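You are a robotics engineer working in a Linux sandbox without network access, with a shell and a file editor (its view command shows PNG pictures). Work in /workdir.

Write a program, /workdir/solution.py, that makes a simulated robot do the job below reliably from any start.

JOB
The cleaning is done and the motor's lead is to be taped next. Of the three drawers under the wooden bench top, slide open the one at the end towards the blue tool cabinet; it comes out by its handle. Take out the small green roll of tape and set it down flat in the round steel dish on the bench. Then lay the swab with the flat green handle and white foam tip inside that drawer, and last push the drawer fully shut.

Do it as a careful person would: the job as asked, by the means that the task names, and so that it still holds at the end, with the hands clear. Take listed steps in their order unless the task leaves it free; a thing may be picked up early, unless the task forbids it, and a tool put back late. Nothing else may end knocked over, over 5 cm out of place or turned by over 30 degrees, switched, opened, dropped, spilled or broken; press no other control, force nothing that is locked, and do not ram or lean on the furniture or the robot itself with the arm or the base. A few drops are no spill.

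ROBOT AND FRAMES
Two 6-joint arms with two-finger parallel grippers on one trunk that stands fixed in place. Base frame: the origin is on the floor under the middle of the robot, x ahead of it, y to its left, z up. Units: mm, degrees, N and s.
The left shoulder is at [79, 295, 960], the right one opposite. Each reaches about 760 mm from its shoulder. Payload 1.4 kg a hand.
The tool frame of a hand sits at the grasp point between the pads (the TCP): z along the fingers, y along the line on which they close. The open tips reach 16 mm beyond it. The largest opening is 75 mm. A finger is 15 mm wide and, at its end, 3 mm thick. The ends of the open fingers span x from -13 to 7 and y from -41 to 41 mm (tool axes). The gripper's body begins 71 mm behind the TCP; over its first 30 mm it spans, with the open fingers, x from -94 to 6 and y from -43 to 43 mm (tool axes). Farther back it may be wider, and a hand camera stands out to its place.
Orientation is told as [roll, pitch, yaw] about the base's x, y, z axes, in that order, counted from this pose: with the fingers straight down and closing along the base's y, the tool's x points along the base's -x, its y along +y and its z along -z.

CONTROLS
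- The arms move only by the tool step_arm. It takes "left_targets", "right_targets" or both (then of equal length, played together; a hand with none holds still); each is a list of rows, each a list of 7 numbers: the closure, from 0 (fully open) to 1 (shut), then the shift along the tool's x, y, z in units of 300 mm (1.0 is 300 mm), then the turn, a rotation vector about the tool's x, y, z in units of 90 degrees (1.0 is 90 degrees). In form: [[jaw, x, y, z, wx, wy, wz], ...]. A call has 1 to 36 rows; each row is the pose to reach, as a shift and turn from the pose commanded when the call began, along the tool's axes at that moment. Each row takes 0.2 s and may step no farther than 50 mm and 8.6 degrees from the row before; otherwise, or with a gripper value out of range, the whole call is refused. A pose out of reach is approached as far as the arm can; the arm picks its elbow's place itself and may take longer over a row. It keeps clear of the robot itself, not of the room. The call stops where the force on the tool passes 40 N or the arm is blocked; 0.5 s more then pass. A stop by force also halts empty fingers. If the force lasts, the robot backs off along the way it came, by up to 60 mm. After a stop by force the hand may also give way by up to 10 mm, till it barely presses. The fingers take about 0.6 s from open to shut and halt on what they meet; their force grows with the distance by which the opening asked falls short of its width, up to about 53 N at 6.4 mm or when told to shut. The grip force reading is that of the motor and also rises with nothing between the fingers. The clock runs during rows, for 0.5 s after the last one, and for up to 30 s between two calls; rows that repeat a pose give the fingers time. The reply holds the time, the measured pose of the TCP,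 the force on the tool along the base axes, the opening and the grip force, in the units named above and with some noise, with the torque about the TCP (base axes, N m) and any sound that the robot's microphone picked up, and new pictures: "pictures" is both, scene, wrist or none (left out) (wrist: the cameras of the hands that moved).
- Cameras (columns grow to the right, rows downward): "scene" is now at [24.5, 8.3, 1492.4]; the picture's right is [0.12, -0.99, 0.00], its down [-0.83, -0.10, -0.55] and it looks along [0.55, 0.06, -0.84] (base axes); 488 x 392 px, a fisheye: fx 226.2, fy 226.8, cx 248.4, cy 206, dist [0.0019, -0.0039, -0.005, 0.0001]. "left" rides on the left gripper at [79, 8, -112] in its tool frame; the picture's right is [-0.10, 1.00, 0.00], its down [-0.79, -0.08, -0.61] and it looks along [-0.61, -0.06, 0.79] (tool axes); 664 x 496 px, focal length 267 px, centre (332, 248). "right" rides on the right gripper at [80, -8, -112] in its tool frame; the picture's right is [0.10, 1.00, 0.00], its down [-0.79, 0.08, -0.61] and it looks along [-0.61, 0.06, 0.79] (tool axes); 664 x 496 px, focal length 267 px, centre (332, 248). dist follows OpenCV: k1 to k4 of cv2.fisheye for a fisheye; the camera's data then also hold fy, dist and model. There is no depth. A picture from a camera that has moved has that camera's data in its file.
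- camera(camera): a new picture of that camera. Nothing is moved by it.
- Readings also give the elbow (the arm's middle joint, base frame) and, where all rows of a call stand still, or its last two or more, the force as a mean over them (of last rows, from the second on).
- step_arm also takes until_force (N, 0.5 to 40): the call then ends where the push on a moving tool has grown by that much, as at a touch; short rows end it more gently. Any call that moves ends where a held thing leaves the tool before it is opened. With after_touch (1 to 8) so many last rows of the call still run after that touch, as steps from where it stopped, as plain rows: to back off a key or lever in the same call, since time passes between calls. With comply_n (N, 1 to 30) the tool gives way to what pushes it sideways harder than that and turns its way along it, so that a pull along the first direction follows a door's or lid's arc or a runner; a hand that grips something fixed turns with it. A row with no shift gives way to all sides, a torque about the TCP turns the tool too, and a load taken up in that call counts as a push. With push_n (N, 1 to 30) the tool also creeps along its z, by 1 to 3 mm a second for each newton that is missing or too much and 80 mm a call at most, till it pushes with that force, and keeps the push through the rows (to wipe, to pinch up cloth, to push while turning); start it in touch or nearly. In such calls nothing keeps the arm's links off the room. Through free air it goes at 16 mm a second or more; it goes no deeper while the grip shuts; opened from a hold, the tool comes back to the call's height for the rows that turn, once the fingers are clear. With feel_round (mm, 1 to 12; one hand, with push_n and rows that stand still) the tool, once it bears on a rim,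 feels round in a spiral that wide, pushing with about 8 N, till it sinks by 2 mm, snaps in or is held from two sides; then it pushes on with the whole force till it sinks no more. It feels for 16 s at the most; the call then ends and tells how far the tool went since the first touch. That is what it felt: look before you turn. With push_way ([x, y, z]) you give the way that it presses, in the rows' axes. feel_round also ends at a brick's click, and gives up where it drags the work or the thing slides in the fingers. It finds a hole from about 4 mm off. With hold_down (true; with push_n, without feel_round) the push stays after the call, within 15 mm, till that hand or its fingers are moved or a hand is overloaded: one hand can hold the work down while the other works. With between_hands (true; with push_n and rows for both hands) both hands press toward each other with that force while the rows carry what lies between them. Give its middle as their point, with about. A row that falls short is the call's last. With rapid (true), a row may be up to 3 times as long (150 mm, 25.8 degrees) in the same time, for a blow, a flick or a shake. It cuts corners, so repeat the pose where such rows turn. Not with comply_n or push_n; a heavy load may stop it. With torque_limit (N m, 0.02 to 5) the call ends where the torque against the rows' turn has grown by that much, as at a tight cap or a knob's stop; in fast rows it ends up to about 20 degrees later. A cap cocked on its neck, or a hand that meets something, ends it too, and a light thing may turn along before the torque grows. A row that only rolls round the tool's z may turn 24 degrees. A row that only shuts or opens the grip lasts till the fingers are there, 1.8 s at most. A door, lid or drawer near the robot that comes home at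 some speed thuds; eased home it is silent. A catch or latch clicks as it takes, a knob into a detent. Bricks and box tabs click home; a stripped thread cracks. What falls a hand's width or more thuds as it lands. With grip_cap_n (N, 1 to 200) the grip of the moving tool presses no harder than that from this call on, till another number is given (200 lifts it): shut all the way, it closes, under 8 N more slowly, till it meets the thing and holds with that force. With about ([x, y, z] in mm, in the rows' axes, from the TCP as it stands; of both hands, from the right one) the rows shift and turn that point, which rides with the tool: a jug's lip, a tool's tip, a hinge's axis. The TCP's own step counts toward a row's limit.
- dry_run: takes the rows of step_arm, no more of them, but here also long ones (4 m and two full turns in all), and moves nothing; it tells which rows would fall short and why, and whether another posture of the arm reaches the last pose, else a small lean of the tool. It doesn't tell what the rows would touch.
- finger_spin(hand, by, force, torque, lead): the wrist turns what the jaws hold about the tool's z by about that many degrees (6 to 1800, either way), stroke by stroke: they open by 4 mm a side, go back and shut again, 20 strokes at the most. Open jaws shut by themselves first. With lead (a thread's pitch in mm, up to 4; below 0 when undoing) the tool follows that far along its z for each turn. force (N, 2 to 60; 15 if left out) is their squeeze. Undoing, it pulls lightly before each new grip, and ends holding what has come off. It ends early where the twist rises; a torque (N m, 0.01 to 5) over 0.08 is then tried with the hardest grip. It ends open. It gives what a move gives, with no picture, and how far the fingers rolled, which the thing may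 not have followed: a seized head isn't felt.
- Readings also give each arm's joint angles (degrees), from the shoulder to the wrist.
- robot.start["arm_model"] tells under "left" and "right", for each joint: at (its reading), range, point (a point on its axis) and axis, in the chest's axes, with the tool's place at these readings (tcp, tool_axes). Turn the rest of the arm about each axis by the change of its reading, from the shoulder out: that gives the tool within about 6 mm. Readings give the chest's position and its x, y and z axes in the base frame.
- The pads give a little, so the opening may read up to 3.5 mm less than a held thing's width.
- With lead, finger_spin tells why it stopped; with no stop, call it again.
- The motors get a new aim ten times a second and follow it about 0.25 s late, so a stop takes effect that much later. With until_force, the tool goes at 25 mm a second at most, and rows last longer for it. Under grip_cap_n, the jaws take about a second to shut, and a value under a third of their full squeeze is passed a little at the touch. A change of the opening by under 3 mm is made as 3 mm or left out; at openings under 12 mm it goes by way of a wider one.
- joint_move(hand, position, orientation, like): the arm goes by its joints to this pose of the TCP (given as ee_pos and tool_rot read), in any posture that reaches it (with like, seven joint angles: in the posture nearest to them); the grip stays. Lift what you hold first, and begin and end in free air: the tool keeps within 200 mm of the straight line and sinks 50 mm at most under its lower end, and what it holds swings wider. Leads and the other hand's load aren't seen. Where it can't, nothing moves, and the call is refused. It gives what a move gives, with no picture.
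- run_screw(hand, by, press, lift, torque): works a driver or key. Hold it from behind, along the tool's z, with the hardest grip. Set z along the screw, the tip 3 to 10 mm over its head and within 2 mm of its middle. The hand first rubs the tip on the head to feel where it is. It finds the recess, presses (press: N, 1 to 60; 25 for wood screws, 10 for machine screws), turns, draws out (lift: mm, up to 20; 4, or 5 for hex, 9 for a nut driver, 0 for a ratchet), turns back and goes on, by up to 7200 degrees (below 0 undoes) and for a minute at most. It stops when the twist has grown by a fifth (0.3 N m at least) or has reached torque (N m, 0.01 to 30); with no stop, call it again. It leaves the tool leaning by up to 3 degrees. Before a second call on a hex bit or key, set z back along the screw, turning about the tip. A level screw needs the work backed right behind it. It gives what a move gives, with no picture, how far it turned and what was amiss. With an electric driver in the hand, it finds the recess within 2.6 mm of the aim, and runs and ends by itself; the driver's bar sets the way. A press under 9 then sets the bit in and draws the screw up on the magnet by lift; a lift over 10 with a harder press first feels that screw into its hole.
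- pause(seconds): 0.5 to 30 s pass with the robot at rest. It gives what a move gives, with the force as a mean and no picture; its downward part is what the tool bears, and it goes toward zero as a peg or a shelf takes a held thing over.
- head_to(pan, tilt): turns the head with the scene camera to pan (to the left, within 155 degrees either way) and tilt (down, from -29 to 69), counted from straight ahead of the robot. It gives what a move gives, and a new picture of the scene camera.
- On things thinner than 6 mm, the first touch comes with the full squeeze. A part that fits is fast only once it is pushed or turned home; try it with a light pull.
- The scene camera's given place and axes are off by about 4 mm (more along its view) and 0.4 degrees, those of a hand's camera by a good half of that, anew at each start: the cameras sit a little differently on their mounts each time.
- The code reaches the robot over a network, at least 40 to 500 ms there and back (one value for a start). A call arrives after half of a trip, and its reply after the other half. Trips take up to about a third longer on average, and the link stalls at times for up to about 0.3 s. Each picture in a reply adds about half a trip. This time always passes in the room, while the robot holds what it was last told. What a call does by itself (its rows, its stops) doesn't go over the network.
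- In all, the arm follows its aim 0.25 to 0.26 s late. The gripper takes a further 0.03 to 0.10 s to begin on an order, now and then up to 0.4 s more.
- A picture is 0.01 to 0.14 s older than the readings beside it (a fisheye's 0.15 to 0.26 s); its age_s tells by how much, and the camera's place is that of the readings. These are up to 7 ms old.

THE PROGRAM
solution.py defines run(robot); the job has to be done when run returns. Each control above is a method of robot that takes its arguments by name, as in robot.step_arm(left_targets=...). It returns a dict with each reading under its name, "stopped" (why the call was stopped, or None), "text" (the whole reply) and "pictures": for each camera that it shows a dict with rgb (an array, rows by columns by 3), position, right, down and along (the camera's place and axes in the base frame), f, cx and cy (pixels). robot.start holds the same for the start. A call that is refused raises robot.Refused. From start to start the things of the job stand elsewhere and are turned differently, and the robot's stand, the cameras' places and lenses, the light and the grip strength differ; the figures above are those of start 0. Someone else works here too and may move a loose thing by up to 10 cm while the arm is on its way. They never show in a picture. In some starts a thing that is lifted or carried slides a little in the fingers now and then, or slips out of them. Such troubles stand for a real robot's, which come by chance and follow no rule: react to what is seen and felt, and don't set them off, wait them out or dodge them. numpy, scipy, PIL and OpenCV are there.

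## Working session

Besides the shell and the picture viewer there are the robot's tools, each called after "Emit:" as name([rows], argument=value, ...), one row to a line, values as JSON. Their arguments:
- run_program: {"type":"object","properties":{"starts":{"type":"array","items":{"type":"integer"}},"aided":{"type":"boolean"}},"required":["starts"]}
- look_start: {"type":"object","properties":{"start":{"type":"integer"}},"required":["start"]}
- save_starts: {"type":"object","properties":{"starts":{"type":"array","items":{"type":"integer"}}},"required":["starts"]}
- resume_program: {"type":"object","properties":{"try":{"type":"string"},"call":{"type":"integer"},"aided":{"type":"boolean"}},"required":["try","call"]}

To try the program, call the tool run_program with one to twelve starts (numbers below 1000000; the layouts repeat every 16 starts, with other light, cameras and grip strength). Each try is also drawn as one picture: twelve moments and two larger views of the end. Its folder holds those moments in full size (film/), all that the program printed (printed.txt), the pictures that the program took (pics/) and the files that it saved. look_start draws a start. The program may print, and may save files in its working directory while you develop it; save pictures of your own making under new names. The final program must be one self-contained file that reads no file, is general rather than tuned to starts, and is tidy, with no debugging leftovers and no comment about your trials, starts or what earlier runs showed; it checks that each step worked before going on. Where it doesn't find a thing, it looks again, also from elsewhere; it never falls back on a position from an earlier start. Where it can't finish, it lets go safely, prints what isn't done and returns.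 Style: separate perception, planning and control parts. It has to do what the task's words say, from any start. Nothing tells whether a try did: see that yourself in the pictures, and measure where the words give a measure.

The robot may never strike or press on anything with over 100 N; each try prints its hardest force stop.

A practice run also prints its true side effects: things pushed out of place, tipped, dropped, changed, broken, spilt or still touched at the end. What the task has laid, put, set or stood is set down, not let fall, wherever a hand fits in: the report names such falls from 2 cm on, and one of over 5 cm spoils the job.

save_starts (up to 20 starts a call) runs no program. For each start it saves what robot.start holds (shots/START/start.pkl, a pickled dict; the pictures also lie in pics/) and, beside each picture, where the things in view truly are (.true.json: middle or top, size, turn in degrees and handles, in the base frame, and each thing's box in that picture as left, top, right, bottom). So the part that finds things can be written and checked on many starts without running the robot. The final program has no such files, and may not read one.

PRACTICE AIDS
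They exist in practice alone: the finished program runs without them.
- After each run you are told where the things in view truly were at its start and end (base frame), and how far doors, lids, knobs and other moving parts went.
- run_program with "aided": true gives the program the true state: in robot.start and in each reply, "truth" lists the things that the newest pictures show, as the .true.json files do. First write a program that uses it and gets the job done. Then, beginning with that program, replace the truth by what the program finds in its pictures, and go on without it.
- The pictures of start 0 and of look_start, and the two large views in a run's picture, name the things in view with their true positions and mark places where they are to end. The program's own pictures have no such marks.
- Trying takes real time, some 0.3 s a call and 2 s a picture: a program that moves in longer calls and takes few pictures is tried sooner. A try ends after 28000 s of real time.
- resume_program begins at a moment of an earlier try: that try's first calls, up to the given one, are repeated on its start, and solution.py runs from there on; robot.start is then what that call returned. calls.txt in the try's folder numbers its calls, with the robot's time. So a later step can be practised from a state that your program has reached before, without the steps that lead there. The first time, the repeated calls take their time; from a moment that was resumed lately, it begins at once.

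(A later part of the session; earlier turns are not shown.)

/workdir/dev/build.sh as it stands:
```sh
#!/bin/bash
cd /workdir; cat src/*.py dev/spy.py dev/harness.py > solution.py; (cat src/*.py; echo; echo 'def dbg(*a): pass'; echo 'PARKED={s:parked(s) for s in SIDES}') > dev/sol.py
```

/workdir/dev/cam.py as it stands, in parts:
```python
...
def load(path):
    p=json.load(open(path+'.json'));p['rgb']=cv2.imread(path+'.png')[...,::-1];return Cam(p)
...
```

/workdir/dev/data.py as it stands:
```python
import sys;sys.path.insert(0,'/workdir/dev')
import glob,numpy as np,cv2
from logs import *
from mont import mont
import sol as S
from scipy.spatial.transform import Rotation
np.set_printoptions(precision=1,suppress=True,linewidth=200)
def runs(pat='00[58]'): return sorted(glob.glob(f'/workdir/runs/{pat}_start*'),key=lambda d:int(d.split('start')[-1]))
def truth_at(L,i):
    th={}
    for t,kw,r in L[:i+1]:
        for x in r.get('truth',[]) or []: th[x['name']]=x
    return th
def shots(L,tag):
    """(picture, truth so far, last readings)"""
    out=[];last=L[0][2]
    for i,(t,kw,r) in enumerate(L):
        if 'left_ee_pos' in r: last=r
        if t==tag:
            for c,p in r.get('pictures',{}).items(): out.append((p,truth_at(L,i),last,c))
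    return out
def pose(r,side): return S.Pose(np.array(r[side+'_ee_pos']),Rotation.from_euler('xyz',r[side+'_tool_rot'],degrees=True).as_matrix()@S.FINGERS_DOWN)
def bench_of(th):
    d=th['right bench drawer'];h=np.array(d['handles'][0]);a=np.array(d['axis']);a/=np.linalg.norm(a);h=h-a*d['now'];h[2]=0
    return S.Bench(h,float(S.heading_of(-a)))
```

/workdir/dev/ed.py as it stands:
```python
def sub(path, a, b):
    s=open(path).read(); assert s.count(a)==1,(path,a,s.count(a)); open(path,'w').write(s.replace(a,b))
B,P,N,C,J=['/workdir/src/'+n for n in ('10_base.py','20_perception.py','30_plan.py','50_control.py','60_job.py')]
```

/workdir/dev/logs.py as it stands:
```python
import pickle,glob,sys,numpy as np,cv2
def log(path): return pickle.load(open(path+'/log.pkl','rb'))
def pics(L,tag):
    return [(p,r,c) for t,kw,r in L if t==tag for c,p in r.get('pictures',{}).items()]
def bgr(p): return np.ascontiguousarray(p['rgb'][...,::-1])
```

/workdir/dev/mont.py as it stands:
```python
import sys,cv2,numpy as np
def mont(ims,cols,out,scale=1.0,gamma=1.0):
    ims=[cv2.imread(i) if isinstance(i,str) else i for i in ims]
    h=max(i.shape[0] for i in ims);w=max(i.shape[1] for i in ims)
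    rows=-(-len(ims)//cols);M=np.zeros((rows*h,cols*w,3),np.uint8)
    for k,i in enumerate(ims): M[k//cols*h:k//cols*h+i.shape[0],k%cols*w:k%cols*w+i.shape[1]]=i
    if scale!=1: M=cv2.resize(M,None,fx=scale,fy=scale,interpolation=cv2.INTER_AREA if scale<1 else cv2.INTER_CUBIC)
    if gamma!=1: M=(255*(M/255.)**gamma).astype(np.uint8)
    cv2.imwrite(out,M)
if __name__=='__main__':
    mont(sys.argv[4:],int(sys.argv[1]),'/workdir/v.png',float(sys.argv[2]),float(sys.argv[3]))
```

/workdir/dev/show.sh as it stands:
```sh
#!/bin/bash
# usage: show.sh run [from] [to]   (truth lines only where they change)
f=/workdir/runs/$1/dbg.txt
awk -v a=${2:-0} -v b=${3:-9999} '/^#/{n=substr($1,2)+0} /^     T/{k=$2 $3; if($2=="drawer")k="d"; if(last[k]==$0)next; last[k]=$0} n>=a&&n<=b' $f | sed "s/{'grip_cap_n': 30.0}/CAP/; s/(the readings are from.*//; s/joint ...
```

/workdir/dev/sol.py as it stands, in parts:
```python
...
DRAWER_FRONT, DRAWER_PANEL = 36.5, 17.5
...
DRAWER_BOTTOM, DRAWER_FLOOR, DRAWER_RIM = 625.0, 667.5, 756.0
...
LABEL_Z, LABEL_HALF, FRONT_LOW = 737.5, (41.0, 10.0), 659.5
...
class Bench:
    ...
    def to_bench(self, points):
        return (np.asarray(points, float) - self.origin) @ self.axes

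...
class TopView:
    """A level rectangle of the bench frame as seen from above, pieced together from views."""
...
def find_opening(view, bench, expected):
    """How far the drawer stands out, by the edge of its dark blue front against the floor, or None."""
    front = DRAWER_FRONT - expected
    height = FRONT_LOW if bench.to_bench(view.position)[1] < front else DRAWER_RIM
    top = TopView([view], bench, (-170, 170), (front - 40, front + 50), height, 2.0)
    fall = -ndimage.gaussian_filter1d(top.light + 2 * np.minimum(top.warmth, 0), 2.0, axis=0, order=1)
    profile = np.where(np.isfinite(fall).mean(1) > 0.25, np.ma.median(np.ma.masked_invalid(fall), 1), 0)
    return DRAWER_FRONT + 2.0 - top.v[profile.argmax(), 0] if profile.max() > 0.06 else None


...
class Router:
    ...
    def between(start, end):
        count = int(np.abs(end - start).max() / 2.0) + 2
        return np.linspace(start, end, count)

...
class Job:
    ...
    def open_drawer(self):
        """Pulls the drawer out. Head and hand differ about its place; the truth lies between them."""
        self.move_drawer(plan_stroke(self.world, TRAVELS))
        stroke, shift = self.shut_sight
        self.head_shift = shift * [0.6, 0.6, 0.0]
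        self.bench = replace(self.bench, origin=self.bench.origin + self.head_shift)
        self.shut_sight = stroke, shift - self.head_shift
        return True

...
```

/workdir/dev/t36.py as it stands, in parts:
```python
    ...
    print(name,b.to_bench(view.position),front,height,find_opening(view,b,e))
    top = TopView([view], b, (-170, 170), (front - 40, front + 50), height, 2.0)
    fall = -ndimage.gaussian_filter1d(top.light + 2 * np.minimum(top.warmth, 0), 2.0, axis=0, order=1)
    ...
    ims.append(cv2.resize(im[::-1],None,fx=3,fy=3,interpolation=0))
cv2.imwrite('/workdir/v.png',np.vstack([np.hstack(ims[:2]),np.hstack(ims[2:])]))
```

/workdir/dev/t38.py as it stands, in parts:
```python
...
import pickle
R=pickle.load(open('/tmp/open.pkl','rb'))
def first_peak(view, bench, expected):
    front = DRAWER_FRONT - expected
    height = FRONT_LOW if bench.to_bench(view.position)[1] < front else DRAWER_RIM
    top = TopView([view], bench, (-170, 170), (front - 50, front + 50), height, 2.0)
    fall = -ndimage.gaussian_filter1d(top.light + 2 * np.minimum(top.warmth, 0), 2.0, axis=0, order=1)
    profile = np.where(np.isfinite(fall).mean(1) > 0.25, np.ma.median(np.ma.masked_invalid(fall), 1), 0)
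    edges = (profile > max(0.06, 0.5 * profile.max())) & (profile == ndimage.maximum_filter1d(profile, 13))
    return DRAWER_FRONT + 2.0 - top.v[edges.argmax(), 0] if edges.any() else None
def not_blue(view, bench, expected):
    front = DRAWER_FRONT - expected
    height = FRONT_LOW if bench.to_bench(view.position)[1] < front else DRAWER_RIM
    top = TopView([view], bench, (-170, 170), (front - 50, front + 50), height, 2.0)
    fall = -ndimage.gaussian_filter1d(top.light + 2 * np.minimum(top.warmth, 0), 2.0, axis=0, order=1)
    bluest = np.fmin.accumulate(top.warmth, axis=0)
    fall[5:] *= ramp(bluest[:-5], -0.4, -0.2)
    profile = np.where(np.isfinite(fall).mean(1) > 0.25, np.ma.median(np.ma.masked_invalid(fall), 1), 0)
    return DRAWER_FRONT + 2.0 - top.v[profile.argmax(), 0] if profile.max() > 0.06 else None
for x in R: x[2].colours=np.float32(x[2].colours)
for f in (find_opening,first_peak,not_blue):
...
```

```bash
cd /workdir/dev; cat > t39.py <<'EOF'
from data import *
from sol import *
import pickle
src=open('t38.py').read();exec(src[src.index('def first_peak'):src.index('def not_blue')])
R=pickle.load(open('/tmp/open.pkl','rb'));ims=[];seen=set()
for d,n,view,b,e in R:
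    view.colours=np.float32(view.colours)
    r=first_peak(view,b,e)
    lay=int(d.split('start')[1])%16
    if d not in seen: print(d,lay,round(e),r and round(r-e),round(b.to_bench(view.position)[1]-(DRAWER_FRONT-e)),end=' | ')
    if (r is None or abs(r-e)>11) and d not in seen and (lay,r is None) not in seen:
        seen.add((lay,r is None));front=DRAWER_FRONT-e
        height = FRONT_LOW if b.to_bench(view.position)[1] < front else DRAWER_RIM
        top = TopView([view], b, (-240, 240), (front - 80, front + 90), height, 2.0)
        im=np.nan_to_num(np.exp(top.light[...,None]+np.dstack([-top.warmth/2-top.green/3,2*top.green/3,top.warmth/2-top.green/3]))*1.5).clip(0,255).astype(np.uint8)
        im[40,:12]=(0,255,255)
        if r: im[int(40+(e-r)/2),-12:]=(0,0,255)
        im=cv2.resize(im[::-1],None,fx=2,fy=2,interpolation=0);cv2.putText(im,f'{d}#{n} {r and round(r-e)} h{height}',(3,14),0,.5,(0,255,0));ims.append(im)
    seen.add(d)
mont(ims,3,'/workdir/v.png',1.0)
EOF
OMP_NUM_THREADS=1 python3 t39.py
```

```text
/016_start58 10 303 -6 -229 | /016_start59 11 274 8 -109 | /016_start60 12 284 None -68 | /016_start61 13 300 4 5 | /016_start62 14 286 None -111 | /016_start63 15 295 8 -41 | /016_start64 0 303 -10 -229 | /016_start65 1 295 0 83 | /016_start71 7 312 -4 -221 | /016_start73 9 308 -4 -134 | /017_start66 2 286 2 -106 | /017_start67 3 314 -6 -119 | /017_start68 4 293 2 -231 | /017_start69 5 305 -4 4 | /017_start70 6 300 -12 -108 | /017_start72 8 260 2 -176 | /017_start79 15 307 0 -35 | /017_start81 1 295 -4 85 | /017_start87 7 295 -6 -234 | /017_start89 9 317 -12 -130 | 018_start100 4 293 -2 -232 | 018_start101 5 303 0 4 | 018_start103 7 277 8 -248 | 018_start104 8 290 -6 -145 | 018_start105 9 307 -6 -133 | 018_start106 10 293 2 -232 | 018_start107 11 279 None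 -98 | 018_start110 14 292 6 -95 | 018_start111 15 306 0 -40 | 018_start119 7 310 -14 -230 | 018_start121 9 313 -14 -125 | /018_start99 3 309 -2 -120 | 019_start103 7 276 8 -249 | 019_start107 11 279 None -98 | 019_start119 7 305 -14 -234 | 019_start132 4 313 -20 -228 | 019_start135 7 290 0 -238 | 019_start136 8 301 0 -133 | 019_start137 9 312 -6 -129 | 019_start139 11 308 None -91 | 019_start151 7 298 -6 -236 | /019_start18 2 293 10 -91 | /019_start25 9 318 -16 -128 | s/019_start3 3 325 -18 -117 | 022_start119 7 304 -14 -233 | 022_start128 0 303 -8 -227 | 022_start129 1 287 4 81 | 022_start130 2 299 2 -90 | 022_start131 3 308 -6 -127 | 022_start133 5 296 6 8 | 022_start134 6 295 -8 -112 | 022_start138 10 292 4 -229 | 022_start140 12 307 -6 -49 | 022_start142 14 295 8 -91 | 022_start143 15 299 6 -37 | 022_start167 7 307 2 -218 | 024_start119 7 306 -14 -233 | 024_start129 1 288 4 81 | 024_start133 5 297 6 8 | 024_start134 6 294 -8 -112 | 024_start138 10 262 2 -259 | 024_start144 0 300 -8 -230 | 024_start147 3 314 -8 -121 | 024_start148 4 294 -4 -233 | 024_start152 8 266 -2 -172 | 024_start153 9 304 -2 -132 | 024_start155 11 280 4 -107 | 024_start159 15 307 -4 -36 | 025_start215 7 332 0 -196 | 
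```

View /workdir/v.png

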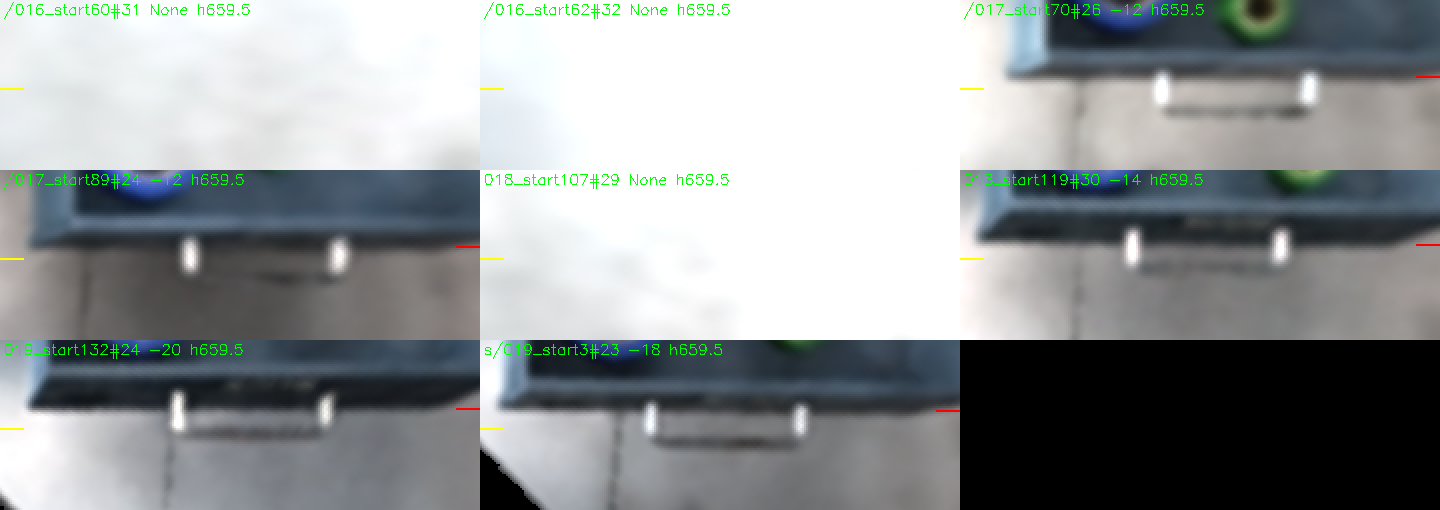

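```bash
cd /workdir/dev; rm -f /tmp/open.pkl; python3 - <<'EOF'
from ed import *
sub(P,'''    """How far the drawer stands out, by the edge of its dark blue front against the floor, or None."""
''','''    """How far the drawer stands out, by the edge of its dark blue front against the floor, or None.

    That is the outermost of the edges; the rim makes another against the drawer's inside."""
''')
sub(P,"(front - 40, front + 50), height, 2.0)","(front - 50, front + 50), height, 2.0)")
sub(P,'''    return DRAWER_FRONT + 2.0 - top.v[profile.argmax(), 0] if profile.max() > 0.06 else None
''','''    edges = (profile == ndimage.maximum_filter1d(profile, 13)) & (profile > max(0.06, profile.max() / 2))
    return DRAWER_FRONT + 2.0 - top.v[edges.argmax(), 0] if edges.any() else None
''')
sub(J,'''Head and hand differ about its place; the truth lies between them."""''','''Where head and hand differ about its place, it is taken between."""''')
EOF
./build.sh
```

```text
(no output)
```

Emit:
run_program(starts=[209,215], aided=true)

```text
start 209: the program ran to its end; ended at 431 s after 179 calls; force stops 2, the hardest at 40 N; side effects: none; picture: runs/026_start209/film.png
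truly, at the start (base frame, mm): right bench drawer middle [607.0, 99.0, 691.0], slid to 0.0 (shut 0.0, open 330.0); steel parts dish middle [709.0, 69.0, 813.0], turned -128.0 degrees; foam swab middle [416.0, -4.0, 806.0], turned -179.0 degrees; felt oiler middle [543.0, -133.0, 807.0], turned -132.0 degrees; new belt clip middle [675.0, -273.0, 810.0], turned -135.0 degrees
truly, at the end (base frame, mm): right bench drawer middle [607.0, 99.0, 691.0], slid to -0.0 (shut 0.0, open 330.0); insulating tape middle [701.0, 79.0, 813.0], turned -89.0 degrees; steel parts dish middle [696.0, 75.0, 813.0], turned -131.0 degrees
truly, parts that move: right bench drawer slides from 0 (shut) to 330 (open) mm: 0 at the start, 0 to 298.5 on the way, -0 at the end; middle bench drawer slides from 0 (shut) to 330 (open) mm: 0 at the start, 0 to 0 on the way, 0 at the end
setback #48: the left arm was stopped on its way
setback #88: the swab is not where it was
setback #116: the left arm was stopped on its way
Done: the tape is in the dish, and the swab is in the shut drawer.

start 215: the program ran to its end; ended at 504 s after 215 calls; force stops 0; side effects: none; picture: runs/026_start215/film.png
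truly, at the start (base frame, mm): right bench drawer middle [821.0, 183.0, 691.0], slid to 0.0 (shut 0.0, open 330.0); steel parts dish middle [693.0, 356.0, 813.0], turned 142.0 degrees; foam swab middle [574.0, 417.0, 806.0], turned -123.0 degrees; middle bench drawer middle [523.0, 481.0, 691.0], slid to 0.0 (shut 0.0, open 330.0)
truly, at the end (base frame, mm): right bench drawer middle [821.0, 183.0, 691.0], slid to 0.0 (shut 0.0, open 330.0); insulating tape middle [694.0, 357.0, 813.0], turned 165.0 degrees; steel parts dish middle [693.0, 356.0, 813.0], turned 142.0 degrees
truly, parts that move: right bench drawer slides from 0 (shut) to 330 (open) mm: 0 at the start, 0 to 330 on the way, 0 at the end; middle bench drawer slides from 0 (shut) to 330 (open) mm: 0 at the start, 0 to 0 on the way, 0 at the end; motor pulley turns from 0 (shut) to 360 (open) degrees: -0 at the start, -0 to -0 on the way, -0 at the end; left bench drawer slides from 0 (shut) to 330 (open) mm: 0 at the start, 0 to 0 on the way, 0 at the end; tester power switch turns from -12 (shut) to 12 (open) degrees: -12 at the start, -12 to -12 on the way, -12 at the end; volts dial turns from 0 (shut) to 240 (open) degrees: 0 at the start, 0 to 0 on the way, 0 at the end
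Done: the tape is in the dish, and the swab is in the shut drawer.
```

```bash
cd /workdir; dev/show.sh 026_start209 24 125 | cut -c1-170
```

```text
#24 head_to {'pan': 22.964561966131914 'tilt': 55.0} 
     T tape [333.0 306.0 677.0] 59.0 0
OPENED 292.28
LOCATED tape [322.2 311.3 677. ] 0.0 [691.1  72.9 800. ]
TAKE left t35.0 h90 [322.2 304.5 684.1] hov[ 0.  0. 70.] peek34 goal=False q=[ -11.8   41.7  132.9   13.5   34.2 -104.3]
#25 t=69.4 l n=27 p=[335.9 299.1 761.7] F=[0.9 -0.4 2.0] o=74.8 g=0.0   
#26 pause t=71.3 [335.6 299.3 761.6] [1.5 -0.4 2.6] [-122.0 -516.2 1004.0] [1.8 0.6 -0.3]
#27 camera {'camera': 'left'} 
   fit tape_outline 0.69 0.91 [ 0.1 -1.3 -0.3  0.6 -1.  -0.3  0.   0.   0. ]
SEEN tape [331.5 298.6 677.3] 0.0 [ 0.4 -4.5 -0.9]
#28 t=75.0 l n=1 p=[330.3 291.4 753.4] F=[-0.1 -0.3 2.1] o=74.8 g=0.1   
#29 t=76.4 l n=3 p=[327.8 294.2 716.9] F=[-2.5 1.0 2.9] o=74.8 g=0.0   
#30 t=77.5 l n=2 p=[336.8 290.1 720.2] F=[-0.3 -1.1 -2.2] o=74.8 g=0.0   
#31 t=78.5 l n=1 p=[331.6 292.5 718.0] F=[0.4 -0.5 -0.5] o=74.8 g=0.1   
#32 pause t=80.4 [331.6 292.4 718.0] [1.8 -1.8 -2.9] [-122.1 -516.3 1003.9] [1.7 0.7 -0.1]
#33 camera {'camera': 'left'} 
   fit tape_outline 0.6 0.78 [-0.1 -0.2 -0.  -0.   0.1  0.1  0.   0.   0. ]
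SEEN tape [331.2 299.3 677.2] 0.0 [ 0.2 -4.9 -0.9]
#34 t=82.8 l n=2 p=[329.8 292.6 710.1] F=[-0.1 0.2 3.2] o=74.8 g=0.1   
#35 t=84.0 l n=2 p=[337.2 291.6 704.5] F=[-2.5 0.5 1.5] o=74.8 g=0.1   
#36 t=85.1 l n=2 p=[329.2 290.8 695.1] F=[-0.4 1.1 3.3] o=74.8 g=0.0   
#37 t=86.2 l n=2 p=[337.5 291.4 689.6] F=[-2.5 1.0 2.4] o=74.8 g=0.3   
     T tape [334.0 306.0 677.0] 60.0 0
#38 t=87.4 l n=2 p=[335.4 290.7 685.9] F=[0.9 -1.2 7.1] o=74.5 g=0.0   
     T drawer 298.0
#39 t=88.3 l n=1 p=[335.1 291.4 685.1] F=[-0.2 -2.3 12.5] o=74.5 g=0.0   
     T drawer 298.5
     T tape [333.0 306.0 677.0] 60.0 0
OFFSET 0.86 [-1.9  4.  11. ]
#40 t=89.2 l n=1 p=[335.6 290.8 686.7] F=[1.2 -0.4 2.8] o=74.5 g=0.0   
     T tape [333.0 307.0 677.0] 60.0 0
#41 t=91.2 l n=3 p=[334.4 291.1 686.4] F=[-0.4 -0.1 2.6] o=61.3 g=26.5 CAP  
     T tape [337.0 306.0 677.0] 59.0 0
#42 t=92.5 l n=3 p=[329.5 293.5 718.9] F=[2.3 -0.8 -3.6] o=61.3 g=27.8   
     T tape [332.0 308.0 709.0] 60.0 0
#43 t=93.8 l n=3 p=[336.4 291.5 756.3] F=[0.7 -0.9 -5.3] o=61.3 g=27.1   
     T tape [338.0 307.0 745.0] 60.0 1
PUT left t45.0 h-15 [683.5  74.9 817.6] hov[-16.7   4.5  70. ] peek70 goal=True q=[-20.6  73.4  34.2  27.5   3.9  -3.9]
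#44 t=99.8 l n=22 p=[666.6 77.6 907.7] F=[-11.8 3.5 -2.3] o=59.1 g=28.9   
     T tape [665.0 88.0 857.0] -58.0 1
#45 pause t=101.7 [668.1 76.9 911.1] [-11.4 3.8 -1.1] [-122.2 -516.4 1003.9] [0.6 -0.3 0.2]
     T tape [674.0 85.0 878.0] -58.0 3
#46 camera {'camera': 'left'} 
   fit tape_outline 0.73 0.96 [-0.2 -0.1  1.3 -0.   0.2 -0.   0.   0.   0. ]
   fit dish_outline 0.73 0.9 [-0.5 -1.9 -0.4  1.7 -0.8 -0.   0.   0.   0. ]
   fit dish_outline 0.8 0.96 [ 0.  -0.   0.  -0.1  0.   0.1  0.   0.   0. ]
DISH (array([-2.9 -0.2 17.3]) array([-15.1   2.2 164.8])) (array([711.8  59.1 822.2]) array([-1.5 -6.5 -1.3]))
#47 t=106.0 l n=3 p=[701.5 59.7 897.0] F=[-15.0 6.2 -0.1] o=59.1 g=28.5   
     T tape [694.0 77.0 837.0] -60.0 6
#48 t=107.3 l n=1 p=[692.8 65.4 863.0] F=[7.4 -2.9 -1.1] o=59.1 g=29.0  stopped in row 1 (left hand): the force on the tool passed its limit at 40 N 
     T tape [683.0 80.0 815.0] -60.0 2
     T dish [696.0 75.0 813.0] -131.0 0
SETBACK the left arm was stopped on its way
#49 t=108.8 l n=4 p=[663.5 80.8 916.1] F=[9.9 -4.4 1.4] o=59.1 g=28.9   
     T tape [683.0 83.0 921.0] -58.0 7
PUT left t50.0 h-45 [685.3  78.7 817. ] hov[-13.3  13.3  70. ] peek66 goal=True q=[-15.2  72.5  38.1  23.4 -22.4  20.2]
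#50 t=111.1 l n=7 p=[673.1 93.6 938.3] F=[-5.4 0.5 -0.4] o=59.1 g=29.3   
     T tape [680.0 92.0 907.0] -88.0 11
#51 pause t=113.0 [673.1 93.7 938.1] [-6.7 1.3 0.3] [-122.1 -516.4 1003.9] [0.3 -0.4 -1.4]
#52 camera {'camera': 'left'} 
   fit tape_outline 0.69 0.95 [ 0.1 -0.5  0.1 -0.1  0.2  0.1  0.   0.   0. ]
   fit dish_outline 0.73 0.93 [-0.3 -2.1  0.   0.4 -0.3 -0.3  0.   0.   0. ]
   fit dish_outline 0.75 0.93 [-0.  -0.  -0.   0.   0.  -0.2  0.   0.  -0. ]
DISH (array([-2.6 -0.6 17.8]) array([-20.6   4.4 134.3])) (array([696.9  68.9 821.2]) array([-1.  -7.3  0. ]))
#53 t=117.6 l n=4 p=[687.8 78.7 896.2] F=[1.2 -0.8 2.0] o=59.1 g=28.7   
     T tape [697.0 81.0 865.0] -89.0 13
#54 t=118.5 l n=1 p=[688.4 80.0 897.3] F=[-8.3 1.7 -0.9] o=59.1 g=28.8   
     T tape [698.0 82.0 866.0] -89.0 13
#55 t=119.6 l n=1 p=[689.4 76.9 902.3] F=[-9.4 3.4 -0.9] o=59.1 g=28.8   
     T tape [699.0 79.0 871.0] -89.0 14
#56 t=120.8 l n=2 p=[682.2 83.3 883.0] F=[-13.2 3.4 -0.7] o=59.1 g=28.9   
     T tape [690.0 82.0 852.0] -89.0 11
#57 pause t=122.7 [682.8 83.4 884.4] [-6.8 1.0 -1.2] [-122.1 -516.4 1003.9] [0.7 0.7 -0.3]
     T tape [690.0 82.0 853.0] -89.0 11
#58 camera {'camera': 'left'} 
   fit tape_outline 0.69 0.96 [-0.1 -0.1  0.2  0.1 -0.  -0.1  0.   0.  -0. ]
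   fit dish_outline 0.72 0.9 [ 0.  -0.1 -0.  -0.   0.  -0.1  0.   0.   0. ]
   fit dish_outline 0.72 0.9 [ 0. -0. -0. -0.  0.  0.  0.  0. -0.]
DISH (array([-3.  -0.1 18.7]) array([-22.2   3.7 133.4])) (array([696.1  68.7 821.2]) array([-1.  -7.5 -0.1]))
#59 t=127.7 l n=3 p=[687.1 78.3 867.4] F=[6.6 -1.2 0.3] o=59.1 g=28.5   
     T tape [696.0 81.0 836.0] -89.0 13
#60 t=128.7 l n=1 p=[684.0 81.8 859.9] F=[2.1 -0.1 -0.7] o=59.1 g=29.1   
     T tape [692.0 82.0 829.0] -89.0 12
#61 t=129.9 l n=2 p=[690.8 76.9 867.6] F=[-13.6 4.5 -0.5] o=59.1 g=29.0   
     T tape [701.0 79.0 837.0] -90.0 14
#62 t=131.0 l n=2 p=[688.0 81.2 859.4] F=[-1.5 1.0 0.2] o=59.1 g=28.5   
     T tape [696.0 80.0 829.0] -89.0 13
#63 t=131.9 l n=1 p=[682.5 79.6 850.9] F=[-2.3 0.5 0.7] o=59.1 g=28.7   
     T tape [691.0 82.0 820.0] -89.0 12
#64 t=132.9 l n=1 p=[688.1 82.0 852.4] F=[-6.1 0.8 1.6] o=59.1 g=28.7   
     T tape [697.0 81.0 822.0] -89.0 13
#65 t=133.8 l n=1 p=[687.0 78.8 850.0] F=[-5.9 2.4 1.7] o=59.1 g=29.0   
     T tape [697.0 81.0 820.0] -89.0 13
#66 t=134.9 l n=2 p=[687.9 78.8 853.6] F=[-14.4 4.1 0.5] o=59.1 g=28.9   
     T tape [698.0 81.0 823.0] -89.0 13
#67 t=135.9 l n=1 p=[688.2 78.2 851.1] F=[6.0 -1.7 0.6] o=59.1 g=28.6   
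     T tape [698.0 80.0 820.0] -89.0 13
#68 t=136.8 l n=1 p=[688.9 78.3 851.1] F=[11.9 -3.3 1.6] o=59.1 g=29.2   
     T tape [698.0 80.0 820.0] -89.0 14
#69 t=137.7 l n=1 p=[688.9 77.6 850.8] F=[10.3 -2.2 2.3] o=59.1 g=29.3   
     T tape [699.0 79.0 820.0] -89.0 14
LOWERED 3.07
#70 t=138.9 l n=2 p=[690.1 77.5 854.4] F=[0.7 0.3 -3.2] o=59.1 g=28.6   
     T tape [700.0 79.0 822.0] -89.0 14
#71 t=140.4 l n=3 p=[691.9 77.2 856.6] F=[6.0 -1.8 -1.5] o=73.1 g=0.0 CAP  
     T tape [701.0 79.0 813.0] -89.0 0
#72 t=141.9 l n=4 p=[687.0 84.1 903.5] F=[3.9 -1.9 -2.6] o=73.1 g=0.0   
#73 t=143.3 l n=3 p=[669.6 94.6 929.9] F=[11.1 -3.2 0.3] o=73.1 g=0.1   
#74 pause t=145.2 [669.5 94.8 929.7] [1.5 -0.1 -1.6] [-122.1 -516.4 1003.9] [0.5 0.1 0.6]
#75 camera {'camera': 'left'} 
   fit dish_outline 0.75 0.92 [-0.1 -0.1 -0.  -0.3  0.2  0.1  0.   0.   0. ]
   fit tape_outline 0.61 0.81 [-0.  -0.2  0.2  0.5 -0.1 -0.  -0.  -0.   0. ]
   LYING [ 7.7  0.6 12.9] 0.88
#76 t=158.3 l n=34 p=[-36.1 633.4 1023.1] F=[-1.0 3.2 2.8] o=73.1 g=0.1   
#77 t=160.2 l n=6 p=[-124.1 519.2 985.0] F=[0.0 1.6 3.0] o=73.1 g=0.1   
#78 head_to {'pan': 22.964561966131914 'tilt': 55.0} 
OPENED 292.28
LOCATED swab [407.4   1.9 806. ] -179.8 [680.4  80.9 800. ]
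TAKE left t5.0 h0 [406.4   1.9 817. ] hov[-2.1 -0.  70. ] peek27 goal=False q=[-38.4  52.5  65.   58.5   3.1 -38.5]
#79 t=182.7 l n=33 p=[413.0 -1.8 913.1] F=[-5.6 4.5 -2.1] o=44.2 g=0.1   
#80 pause t=184.6 [412.8 -2.1 913.2] [-4.4 4.1 -1.6] [-122.2 -516.3 1003.9] [-0.1 0.3 0.2]
#81 camera {'camera': 'left'} 
   fit swab_outline 0.74 0.98 [ 0.  -1.5 -0.4  0.3 -2.4  1.3  0.   0.   0.1]
SEEN swab [410.9 -28.3 814.7] -179.47 [ 0.  -5.1 -1.3]
#82 t=187.7 l n=2 p=[410.8 -29.9 904.0] F=[-7.8 8.1 -2.9] o=44.2 g=0.1   
#83 t=189.2 l n=4 p=[415.0 -29.1 855.9] F=[2.7 -3.2 0.8] o=44.2 g=0.0   
     T swab [475.0 -39.0 806.0] -171.0 1
#84 t=190.1 l n=1 p=[412.4 -31.4 858.9] F=[-3.8 3.7 -1.2] o=44.2 g=0.0   
#85 t=191.1 l n=1 p=[414.2 -29.5 858.8] F=[0.4 0.4 1.2] o=44.2 g=0.0   
#86 t=192.0 l n=1 p=[412.8 -31.1 857.1] F=[3.7 -4.4 0.6] o=44.2 g=0.0   
#87 pause t=193.9 [412.7 -31.0 856.9] [2.5 -1.7 -0.1] [-122.1 -516.4 1003.9] [0.3 -1.0 0.3]
#88 camera {'camera': 'left'} 
   fit swab_outline 0.06 0.29 [-1.3 -3.2 -0.4  3.1 -3.4  1.5  0.   0.   0.8]
   fit swab_outline 0.1 0.4 [-1.6 -1.1  0.3  0.9 -4.2  2.7  1.6  1.2  2.1]
SETBACK the swab is not where it was
#89 t=198.0 l n=3 p=[409.0 -29.2 895.5] F=[-2.0 1.0 -0.8] o=44.2 g=0.2   
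#90 t=208.2 l n=36 p=[-122.6 511.3 987.4] F=[2.3 -1.7 -0.5] o=44.2 g=0.1   
#91 t=209.1 l n=1 p=[-122.7 515.7 982.7] F=[4.2 -3.8 -3.4] o=44.2 g=0.0   
#92 head_to {'pan': 22.964561966131914 'tilt': 55.0} 
OPENED 292.28
LOCATED swab [467.4 -33.3 806. ] -169.8 [680.5  80.8 800. ]
TAKE left t20.0 h10 [463.7 -33.9 817.2] hov[-8.2 -1.5 70. ] peek27 goal=False q=[-40.9  59.5  51.8  55.8  15.4 -49.4]
#93 t=230.6 l n=36 p=[468.7 -1.3 923.1] F=[-2.9 2.2 -1.2] o=44.2 g=0.1   
#94 t=231.7 l n=2 p=[443.1 -42.5 913.2] F=[-7.4 7.9 -2.3] o=44.2 g=0.0   
#95 pause t=233.6 [443.1 -42.6 913.4] [-5.5 6.3 -1.0] [-122.2 -516.3 1003.9] [0.7 -0.1 0.6]
#96 camera {'camera': 'left'} 
   fit swab_outline 0.71 0.96 [ 0.1 -1.3 -1.1  0.1 -2.   1.2  0.   0.   0.3]
SEEN swab [469.7 -64.8 819. ] -168.41 [ 0.3 -4.6 -4. ]
#97 t=236.9 l n=4 p=[473.9 -82.4 920.4] F=[-6.9 8.9 -2.1] o=44.2 g=0.2   
#98 t=237.8 l n=1 p=[469.6 -75.6 903.1] F=[-3.5 3.8 -2.3] o=44.2 g=0.1   
#99 t=238.7 l n=1 p=[473.5 -79.1 918.3] F=[-8.0 7.8 -2.8] o=44.2 g=0.1   
#100 t=239.7 l n=1 p=[472.3 -82.0 919.0] F=[-3.6 4.8 -0.6] o=44.2 g=0.0   
#101 t=241.3 l n=4 p=[472.3 -68.6 864.5] F=[-7.9 7.5 -0.8] o=44.2 g=0.1   
#102 t=242.2 l n=1 p=[468.9 -68.6 866.6] F=[4.2 -2.9 0.9] o=44.2 g=0.0   
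#103 t=243.3 l n=1 p=[465.0 -60.9 853.5] F=[-9.1 10.0 -1.8] o=44.2 g=0.1   
#104 t=244.5 l n=2 p=[472.0 -71.7 872.0] F=[5.1 -5.9 0.9] o=44.2 g=0.2   
#105 pause t=246.4 [472.1 -71.3 871.5] [1.6 -1.3 1.7] [-122.2 -516.4 1003.9] [0.1 -0.3 0.1]
#106 camera {'camera': 'left'} 
   fit swab_outline 0.67 0.88 [-0.4  0.3 -0.1 -0.  -0.1  0.3  0.   0.  -0. ]
SEEN swab [469.7 -66.3 818.6] -168.48 [-0.6 -4.1 -4.2]
#107 t=249.2 l n=2 p=[464.8 -62.9 851.0] F=[-4.1 2.7 -1.0] o=44.2 g=0.1   
#108 t=250.1 l n=1 p=[468.9 -66.3 860.4] F=[-9.0 9.6 -2.7] o=44.2 g=0.1   
#109 t=251.1 l n=1 p=[471.1 -71.8 867.0] F=[4.8 -6.0 1.2] o=44.2 g=0.1   
#110 t=252.2 l n=2 p=[465.8 -64.1 853.3] F=[1.2 -1.5 0.8] o=44.2 g=0.1   
#111 pause t=254.1 [465.8 -64.1 853.4] [1.9 -2.1 0.3] [-122.1 -516.4 1003.9] [-0.3 0.2 0.3]
#112 camera {'camera': 'left'} 
   fit swab_outline 0.64 0.89 [1.4 0.3 0.2 0.3 0.2 0.1 0.  0.  0. ]
SEEN swab [471.5 -64.1 817.9] -168.39 [ 2.3 -3.3 -3.9]
#113 t=256.7 l n=1 p=[474.4 -68.6 856.2] F=[-8.2 10.2 -1.3] o=44.2 g=0.0   
#114 t=257.6 l n=1 p=[474.1 -69.7 853.6] F=[0.2 2.4 1.0] o=44.2 g=0.1   
#115 t=258.9 l n=1 p=[466.4 -58.4 838.8] F=[-7.3 7.5 -2.0] o=44.2 g=0.0   
     T swab [471.0 -25.0 806.0] -175.0 1
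#116 t=260.1 l n=1 p=[459.6 -55.0 824.3] F=[8.6 -7.0 -0.2] o=44.2 g=0.0  stopped in row 1 (left hand): the force on the tool passed its limit at 40 N 
SETBACK the left arm was stopped on its way
#117 t=262.4 l n=7 p=[470.4 -81.5 939.7] F=[-6.5 7.4 -2.3] o=44.2 g=0.1   
#118 joint_move
#119 t=273.9 l n=36 p=[-46.3 582.7 1028.3] F=[1.5 0.0 -1.5] o=44.2 g=0.0   
#120 t=275.6 l n=5 p=[-122.0 516.5 1004.9] F=[2.3 -1.8 -1.2] o=44.2 g=0.2   
#121 head_to {'pan': 22.964561966131914 'tilt': 55.0} 
OPENED 292.28
LOCATED swab [464.1 -19.5 806. ] -174.8 [680.5  80.9 800. ]
TAKE left t40.0 h5 [457.1 -20.2 816.1] hov[-15.7  -1.4  70. ] peek27 goal=False q=[-45.2  43.3  87.6  21.   29.7 -42.8]
#122 t=292.5 l n=22 p=[332.8 212.1 1007.0] F=[-0.1 0.2 -1.2] o=44.2 g=0.1   
#123 t=296.1 l n=14 p=[424.9 -26.9 901.9] F=[0.2 0.0 2.3] o=44.2 g=0.1   
#124 pause t=298.0 [424.9 -26.9 901.7] [-0.1 1.4 0.7] [-122.1 -516.4 1003.9] [0.9 0.3 0.1]
#125 camera {'camera': 'left'} 
   fit swab_outline 0.7 0.96 [-0.2 -1.3 -1.1 -0.2 -1.4  0.7  0.   0.   0.6]
SEEN swab [463.5 -48.7 821.5] -171.94 [-0.6 -4.4 -4. ]
```

```bash
cd /workdir/dev; cat t29.py; python3 t29.py 026_start209 43 70;  python3 t29.py 026_start209 93 117; cat /tmp/tx.py; python3 /tmp/tx.py 026_start209 47 48
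```

```text
from data import *
from sol import *
import pickle
np.set_printoptions(precision=1,suppress=True,linewidth=200)
d='/workdir/runs/'+sys.argv[1];a,b=int(sys.argv[2]),int(sys.argv[3])
J=pickle.load(open(d+'/joints.pkl','rb'));L=log(d)
for n,side,q0,c0,q1,c1,r,o,k in J:
    if a<=n<=b:
        th=truth_at(L,n);B=bench_of(th)
        print(n,side[0],k,'q',q1,'c-q',c1-q1,'dq',q1-q0,'cmd',pose_at(side,c1).position,'at',pose_at(side,q1).position,'bench',B.to_bench(pose_at(side,q1).position))
if len(sys.argv)>4:
    n=int(sys.argv[4]);th=truth_at(L,n);B=bench_of(th)
    for k,t in th.items():
        if 'centre' in t: print(k,B.to_bench(t['centre']),t.get('size'))
    e=[x for x in J if x[0]==n][0];side=e[1];c=pose_at(side,e[3])
    rows=[x for x in L if x[1].get('n')==n][0][1][side+'_targets']
    W=World({s:parked(s) for s in SIDES},B,th['right bench drawer']['now'])
    for row in rows:
        p=Pose(c.place(np.array(row[1:4])*300),c.axes@rotation_matrix(np.array(row[4:])*90));q=posture_for(side,p)
        print(B.to_bench(p.position),q,np.ravel(W.clearances(side,q,12)))
    print(np.ravel(W.clearances(side,e[4],12)))
43 l 3 q [ -14.6   25.   134.6   24.4   35.3 -106.6] c-q [ 0.2 -0.7 -0.5  0.6 -0.3  0.1] dq [-0.  -7.9 -1.3  8.2 -0.   0.4] cmd [339.8 291.  760.3] at [336.4 291.5 756.3] bench [  54.5 -140.2  756.3]
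44 l 22 q [-21.   60.8  39.2  33.5   4.4  -4.4] c-q [ 0.2  0.7 -1.5  0.5 -0.3  0.4] dq [ -6.3  35.9 -95.4   9.1 -30.9 102.2] cmd [669.4  78.3 909.1] at [666.6  77.6 907.7] bench [-27.7 244.6 907.7]
47 l 3 q [-21.3  69.   30.2  27.2   4.   -2.8] c-q [-0.2  1.9 -2.4  1.8 -0.3  0.3] dq [-0.4  8.1 -8.4 -6.3 -0.4  1.7] cmd [699.5  57.8 887.5] at [701.5  59.7 897. ] bench [-39.7 281.9 897. ]
48 l 1 q [-21.1  71.6  29.9  29.5   3.7  -3.1] c-q [0. 0. 0. 0. 0. 0.] dq [ 0.3  2.6 -0.3  2.3 -0.3 -0.3] cmd [692.8  65.4 863. ] at [692.8  65.4 863. ] bench [-37.6 271.7 863. ]
49 l 4 q [-20.8  59.1  40.6  33.8   4.3  -4.5] c-q [ 0.1  0.8 -0.9  0.1  0.4 -0.2] dq [  0.3 -12.4  10.7   4.3   0.5  -1.5] cmd [666.   82.  913.4] at [663.5  80.8 916.1] bench [-27.8 240.1 916.1]
50 l 7 q [-14.2  55.5  46.6  27.  -22.8  20.5] c-q [ 0.3  3.5 -2.8  2.8 -0.6  0.7] dq [  6.6  -3.7   6.   -6.9 -27.   25. ] cmd [671.3  96.  912.9] at [673.1  93.6 938.3] bench [-43.6 237.8 938.3]
53 l 4 q [-15.3  59.3  51.   15.2 -22.1  20.9] c-q [-0.3  2.4 -0.2  0.6  0.6  0.8] dq [ -1.1   3.9   4.3 -11.6   0.6   0.5] cmd [683.7  78.5 868.8] at [687.8  78.7 896.2] bench [-43.5 258.8 896.2]
54 l 1 q [-15.3  59.2  51.   15.5 -21.5  21.3] c-q [-0.3  2.5 -1.6  1.3  0.4  0.4] dq [-0.  -0.1 -0.1  0.2  0.6  0.4] cmd [686.5  78.8 876.2] at [688.4  80.  897.3] bench [-44.8 258.3 897.3]
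55 l 1 q [-15.4  59.3  50.1  15.6 -22.1  20.8] c-q [-0.2  2.4 -1.2  1.6  0.2 -0.2] dq [-0.1  0.1 -0.9  0.2 -0.6 -0.5] cmd [685.4  75.8 879.4] at [689.4  76.9 902.3] bench [-43.3 261.2 902.3]
56 l 2 q [-15.1  59.7  51.8  16.5 -21.9  21. ] c-q [ 0.1  2.  -1.   0.7  0.4  0.2] dq [0.3 0.4 1.7 0.9 0.2 0.3] cmd [681.5  85.9 864.9] at [682.2  83.3 883. ] bench [-42.8 251.6 883. ]
59 l 3 q [-15.5  60.7  54.8  10.2 -21.5  20.9] c-q [-0.2  1.8  0.6  0.1  0.3  0.5] dq [-0.4  1.1  3.  -6.2  0.4 -0. ] cmd [681.1  79.1 842.1] at [687.1  78.3 867.4] bench [-42.7 258.6 867.4]
60 l 1 q [-15.2  60.7  55.8  10.2 -21.7  21. ] c-q [ 0.2  1.8 -0.2  0.9 -0.3  0.6] dq [ 0.3  0.   1.   0.  -0.2  0. ] cmd [679.5  84.7 839.2] at [684.   81.8 859.9] bench [-43.  253.9 859.9]
61 l 2 q [-15.4  61.2  54.6   8.8 -21.9  21.3] c-q [-0.2  1.9 -0.   0.3 -0.1  0.3] dq [-0.2  0.4 -1.2 -1.4 -0.2  0.3] cmd [686.   75.9 845.9] at [690.8  76.9 867.6] bench [-44.3 262.2 867.6]
62 l 2 q [-15.1  61.4  55.3   9.1 -21.8  20.8] c-q [ 0.1  1.5  0.5  1.3  0.3 -0. ] dq [ 0.3  0.2  0.7  0.3  0.1 -0.5] cmd [680.3  85.5 835.8] at [688.   81.2 859.4] bench [-45.4 257.1 859.4]
63 l 1 q [-15.4  61.5  56.    9.7 -21.7  21.1] c-q [-0.2  1.5  0.1  0.8  0.3  0.2] dq [-0.3  0.2  0.7  0.5  0.   0.3] cmd [676.2  79.9 830.7] at [682.5  79.6 850.9] bench [-40.4 254.4 850.9]
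64 l 1 q [-15.1  61.7  56.4   7.6 -21.9  21.2] c-q [0.  2.  0.4 0.2 0.4 0.2] dq [ 0.4  0.2  0.3 -2.1 -0.1  0. ] cmd [682.7  85.2 826.4] at [688.1  82.  852.4] bench [-46.  256.6 852.4]
65 l 1 q [-15.4  61.9  56.6   7.2 -21.8  21.1] c-q [-0.3  2.   0.4  0.9  0.5 -0.3] dq [-0.3  0.2  0.2 -0.4  0.1 -0.1] cmd [677.9  79.5 821.4] at [687.   78.8 850. ] bench [-43.  258.1 850. ]
66 l 2 q [-15.4  62.   55.6   8.2 -21.6  20.7] c-q [-0.2  1.9 -0.2  0.7  0.4  0.1] dq [-0.   0.  -1.   1.   0.2 -0.3] cmd [682.5  78.5 831.8] at [687.9  78.8 853.6] bench [-43.6 258.8 853.6]
67 l 1 q [-15.4  62.2  55.9   7.5 -21.8  21. ] c-q [-0.3  1.7  1.  -0.  -0.1  0.4] dq [ 0.   0.2  0.3 -0.7 -0.3  0.3] cmd [679.7  77.5 825.2] at [688.2  78.2 851.1] bench [-43.4 259.4 851.1]
68 l 1 q [-15.4  62.1  56.4   6.7 -21.7  21. ] c-q [-0.2  1.6  1.   1.8  0.3  0.5] dq [-0.  -0.1  0.5 -0.8  0.1 -0. ] cmd [675.6  80.1 820.4] at [688.9  78.3 851.1] bench [-44.  259.8 851.1]
69 l 1 q [-15.4  62.   56.8   6.1 -21.8  21.1] c-q [-0.2  2.1  0.8  2.4  0.3  0.5] dq [-0.1 -0.1  0.4 -0.6 -0.1  0.2] cmd [673.9  80.7 814.9] at [688.9  77.6 850.8] bench [-43.5 260.3 850.8]
70 l 2 q [-15.4  61.7  57.    5.6 -21.8  21.1] c-q [-0.   0.3 -0.2  0.5  0.1  0. ] dq [ 0.  -0.3  0.2 -0.5 -0.1 -0. ] cmd [688.9  77.6 850.8] at [690.1  77.5 854.4] bench [-44.3 261.2 854.4]
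93 l 36 q [-37.8  46.5  52.3  64.1  15.9 -50.5] c-q [-0.3  3.  -2.3  2.2 -0.2 -0.5] dq [-168.6   37.8  -41.8   -9.6   16.7  -50.7] cmd [464.8  -2.5 907.6] at [468.7  -1.3 923.1] bench [168.  160.4 923.1]
94 l 2 q [-43.4  48.7  50.5  64.   16.6 -51.5] c-q [-0.   2.7 -2.3  2.3 -0.6 -0.5] dq [-5.6  2.3 -1.8 -0.1  0.8 -1. ] cmd [439.5 -42.4 899.8] at [443.1 -42.5 913.2] bench [215.2 171.4 913.2]
97 l 4 q [-45.3  60.7  28.3  67.9  19.8 -49.7] c-q [-0.1  5.6 -7.3  5.7 -0.6 -0. ] dq [ -1.8  12.  -22.4   4.    3.3   1.7] cmd [467.1 -79.3 899.6] at [473.9 -82.4 920.4] bench [221.7 221.4 920.4]
98 l 1 q [-45.1  62.1  28.8  69.2  19.8 -49.9] c-q [ 0.3  4.2 -7.8  4.5 -1.3 -0.5] dq [ 0.2  1.4  0.5  1.3 -0.1 -0.2] cmd [469.5 -77.2 899.4] at [469.6 -75.6 903.1] bench [219.9 213.6 903.1]
99 l 1 q [-45.   61.7  26.4  69.7  19.6 -50.2] c-q [ 0.2  4.6 -5.4  3.9 -1.2 -0.3] dq [ 0.1 -0.3 -2.4  0.6 -0.1 -0.3] cmd [469.4 -77.5 899.4] at [473.5 -79.1 918.3] bench [219.6 218.8 918.3]
100 l 1 q [-45.3  62.1  25.5  70.   19.6 -49.7] c-q [-0.1  4.2 -4.5  3.7 -1.2 -0. ] dq [-0.3  0.4 -0.9  0.2  0.   0.4] cmd [465.4 -81.2 899.3] at [472.3 -82.  919. ] bench [222.5 220.  919. ]
101 l 4 q [-44.2  61.8  37.8  62.2  19.2 -49. ] c-q [ 0.2  2.3 -0.   1.3 -1.1  0. ] dq [ 1.1 -0.3 12.2 -7.8 -0.4  0.7] cmd [464.7 -62.7 842.4] at [472.3 -68.6 864.5] bench [213.1 210.5 864.5]
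102 l 1 q [-44.5  61.9  36.9  63.5  19.2 -49.1] c-q [-0.1  2.1 -0.6  1.4 -1.  -0.5] dq [-0.2  0.1 -0.8  1.3 -0.  -0.1] cmd [460.9 -67.3 848.8] at [468.9 -68.6 866.6] bench [215.5 208.1 866.6]
103 l 1 q [-44.2  61.9  39.6  63.   19.2 -49.5] c-q [ 0.1  2.2 -1.9  1.9 -1.  -0.4] dq [ 0.3 -0.   2.7 -0.5  0.  -0.3] cmd [460.5 -59.2 841.6] at [465.  -60.9 853.5] bench [212.8 199.9 853.5]
104 l 2 q [-44.5  61.5  36.7  62.8  19.2 -49.2] c-q [-0.1  2.6 -1.3  2.1 -1.   0.2] dq [-0.3 -0.4 -2.9 -0.2  0.   0.3] cmd [463.3 -69.2 853.2] at [472.  -71.7 872. ] bench [215.5 212.5 872. ]
107 l 2 q [-44.1  62.3  39.3  62.7  18.3 -48.7] c-q [ 0.3  1.7 -1.4  1.8 -1.2 -0.1] dq [ 0.3  0.6  2.8 -0.3 -0.9  0.5] cmd [460.4 -60.1 841.3] at [464.8 -62.9 851. ] bench [214.3 201.2 851. ]
108 l 1 q [-44.   61.7  38.7  62.4  18.3 -48.8] c-q [ 0.2  2.3 -2.6  2.1 -1.2 -0.5] dq [ 0.1 -0.6 -0.6 -0.4 -0.  -0.1] cmd [465.8 -65.6 850.3] at [468.9 -66.3 860.4] bench [213.8 206.5 860.4]
109 l 1 q [-44.2  61.7  37.3  62.4  18.1 -48.9] c-q [-0.2  2.3 -2.3  2.1 -1.1 -0.6] dq [-0.2  0.1 -1.4 -0.  -0.1 -0.1] cmd [465.  -73.1 856.1] at [471.1 -71.8 867. ] bench [216.2 212.  867. ]
110 l 2 q [-44.   62.   39.4  62.5  18.1 -49.3] c-q [ 0.2  2.  -1.5  2.  -1.  -0.4] dq [ 0.2  0.3  2.1  0.1 -0.1 -0.4] cmd [460.5 -60.8 841.3] at [465.8 -64.1 853.3] bench [214.5 202.8 853.3]
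113 l 1 q [-44.3  67.7  28.   68.1  20.2 -49.4] c-q [-0.3  5.7 -7.   5.5 -0.4 -0.3] dq [ -0.4   5.6 -11.4   5.6   2.1  -0.1] cmd [464.7 -65.  834.7] at [474.4 -68.6 856.2] bench [211.6 212.  856.2]
114 l 1 q [-44.4  69.5  24.9  69.8  20.1 -49.4] c-q [-0.2  3.9 -3.9  3.8 -1.1 -0.3] dq [-0.1  1.8 -3.1  1.7 -0.1 -0. ] cmd [463.3 -66.5 834.4] at [474.1 -69.7 853.6] bench [212.6 212.6 853.6]
115 l 1 q [-44.1  70.3  26.2  71.5  20.1 -49.4] c-q [ 0.1  3.  -5.2  2.1 -1.2 -0.2] dq [ 0.3  0.8  1.3  1.7 -0.1 -0. ] cmd [466.7 -62.6 834.3] at [466.4 -58.4 838.8] bench [210.  199.2 838.8]
116 l 1 q [-44.4  71.4  27.1  71.8  20.1 -49.3] c-q [0. 0. 0. 0. 0. 0.] dq [-0.3  1.1  1.   0.3  0.   0.1] cmd [459.6 -55.  824.3] at [459.6 -55.  824.3] bench [212.4 191.9 824.3]
117 l 7 q [-45.3  60.6  23.9  71.8  19.3 -50.4] c-q [-0.1  3.4 -1.9  2.1 -0.5 -0. ] dq [ -0.9 -10.8  -3.2  -0.   -0.8  -1. ] cmd [465.1 -79.7 915.5] at [470.4 -81.5 939.7] bench [223.5 218.3 939.7]
import sys;sys.path.insert(0,'/workdir/dev')
from data import *
L=log('/workdir/runs/'+sys.argv[1])
for t,kw,r in L:
    if kw.get('n') in map(int,sys.argv[2:]):
        print(kw.get('n'),{k:np.round(v,3).tolist() if k.endswith('targets') and len(v)<5 else '..' for k,v in kw.items()});print('\n'.join(l for l in r['text'].split('\n') if not l.startswith(('right_','chest','head'))))
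47 {'left_targets': [[1.0, -0.009, -0.013, 0.044, 0.005, -0.021, 0.006], [1.0, -0.017, -0.027, 0.089, 0.009, -0.041, 0.013], [1.0, -0.026, -0.04, 0.133, 0.014, -0.062, 0.019]], 'pictures': '..', 'n': '..'}
time_s: 106.0
left_ee_pos: [701.5, 59.7, 897.0]
left_tool_rot: [0.3, -53.7, -16.7]
left_wrist_force: [-15.0, 6.2, -0.1]
left_ft_torque: [-0.07, -0.07, 0.02]
left_opening: 59.1
left_finger_force: 28.5
left_joint angles: [21.3, 69.0, 0.0, 30.0, 27.4, 94.1, 2.8]
left_elbow: [308.0, 203.0, 1054.1]
left joints allow a turn about the tool's z of: [120.0, -110.0]
48 {'left_targets': [[1.0, 0.009, 0.022, 0.002, -0.006, 0.008, -0.011]], 'pictures': '..', 'n': '..'}
time_s: 107.3
left_ee_pos: [692.8, 65.4, 863.0]
left_tool_rot: [0.2, -49.1, -16.4]
left_wrist_force: [7.4, -2.9, -1.1]
left_ft_torque: [0.05, 0.08, 0.02]
left_opening: 59.1
left_finger_force: 29.0
left_joint angles: [21.1, 71.5, 0.0, 30.1, 29.4, 93.8, 3.1]
left_elbow: [311.9, 202.9, 1044.0]
left joints allow a turn about the tool's z of: [120.0, -110.0]
stops so far: 1, the hardest at 40 N
stopped in row 1 (left hand): the force on the tool passed its limit at 40 N (the readings are from after the stop); the commanded pose is now the measured one
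```

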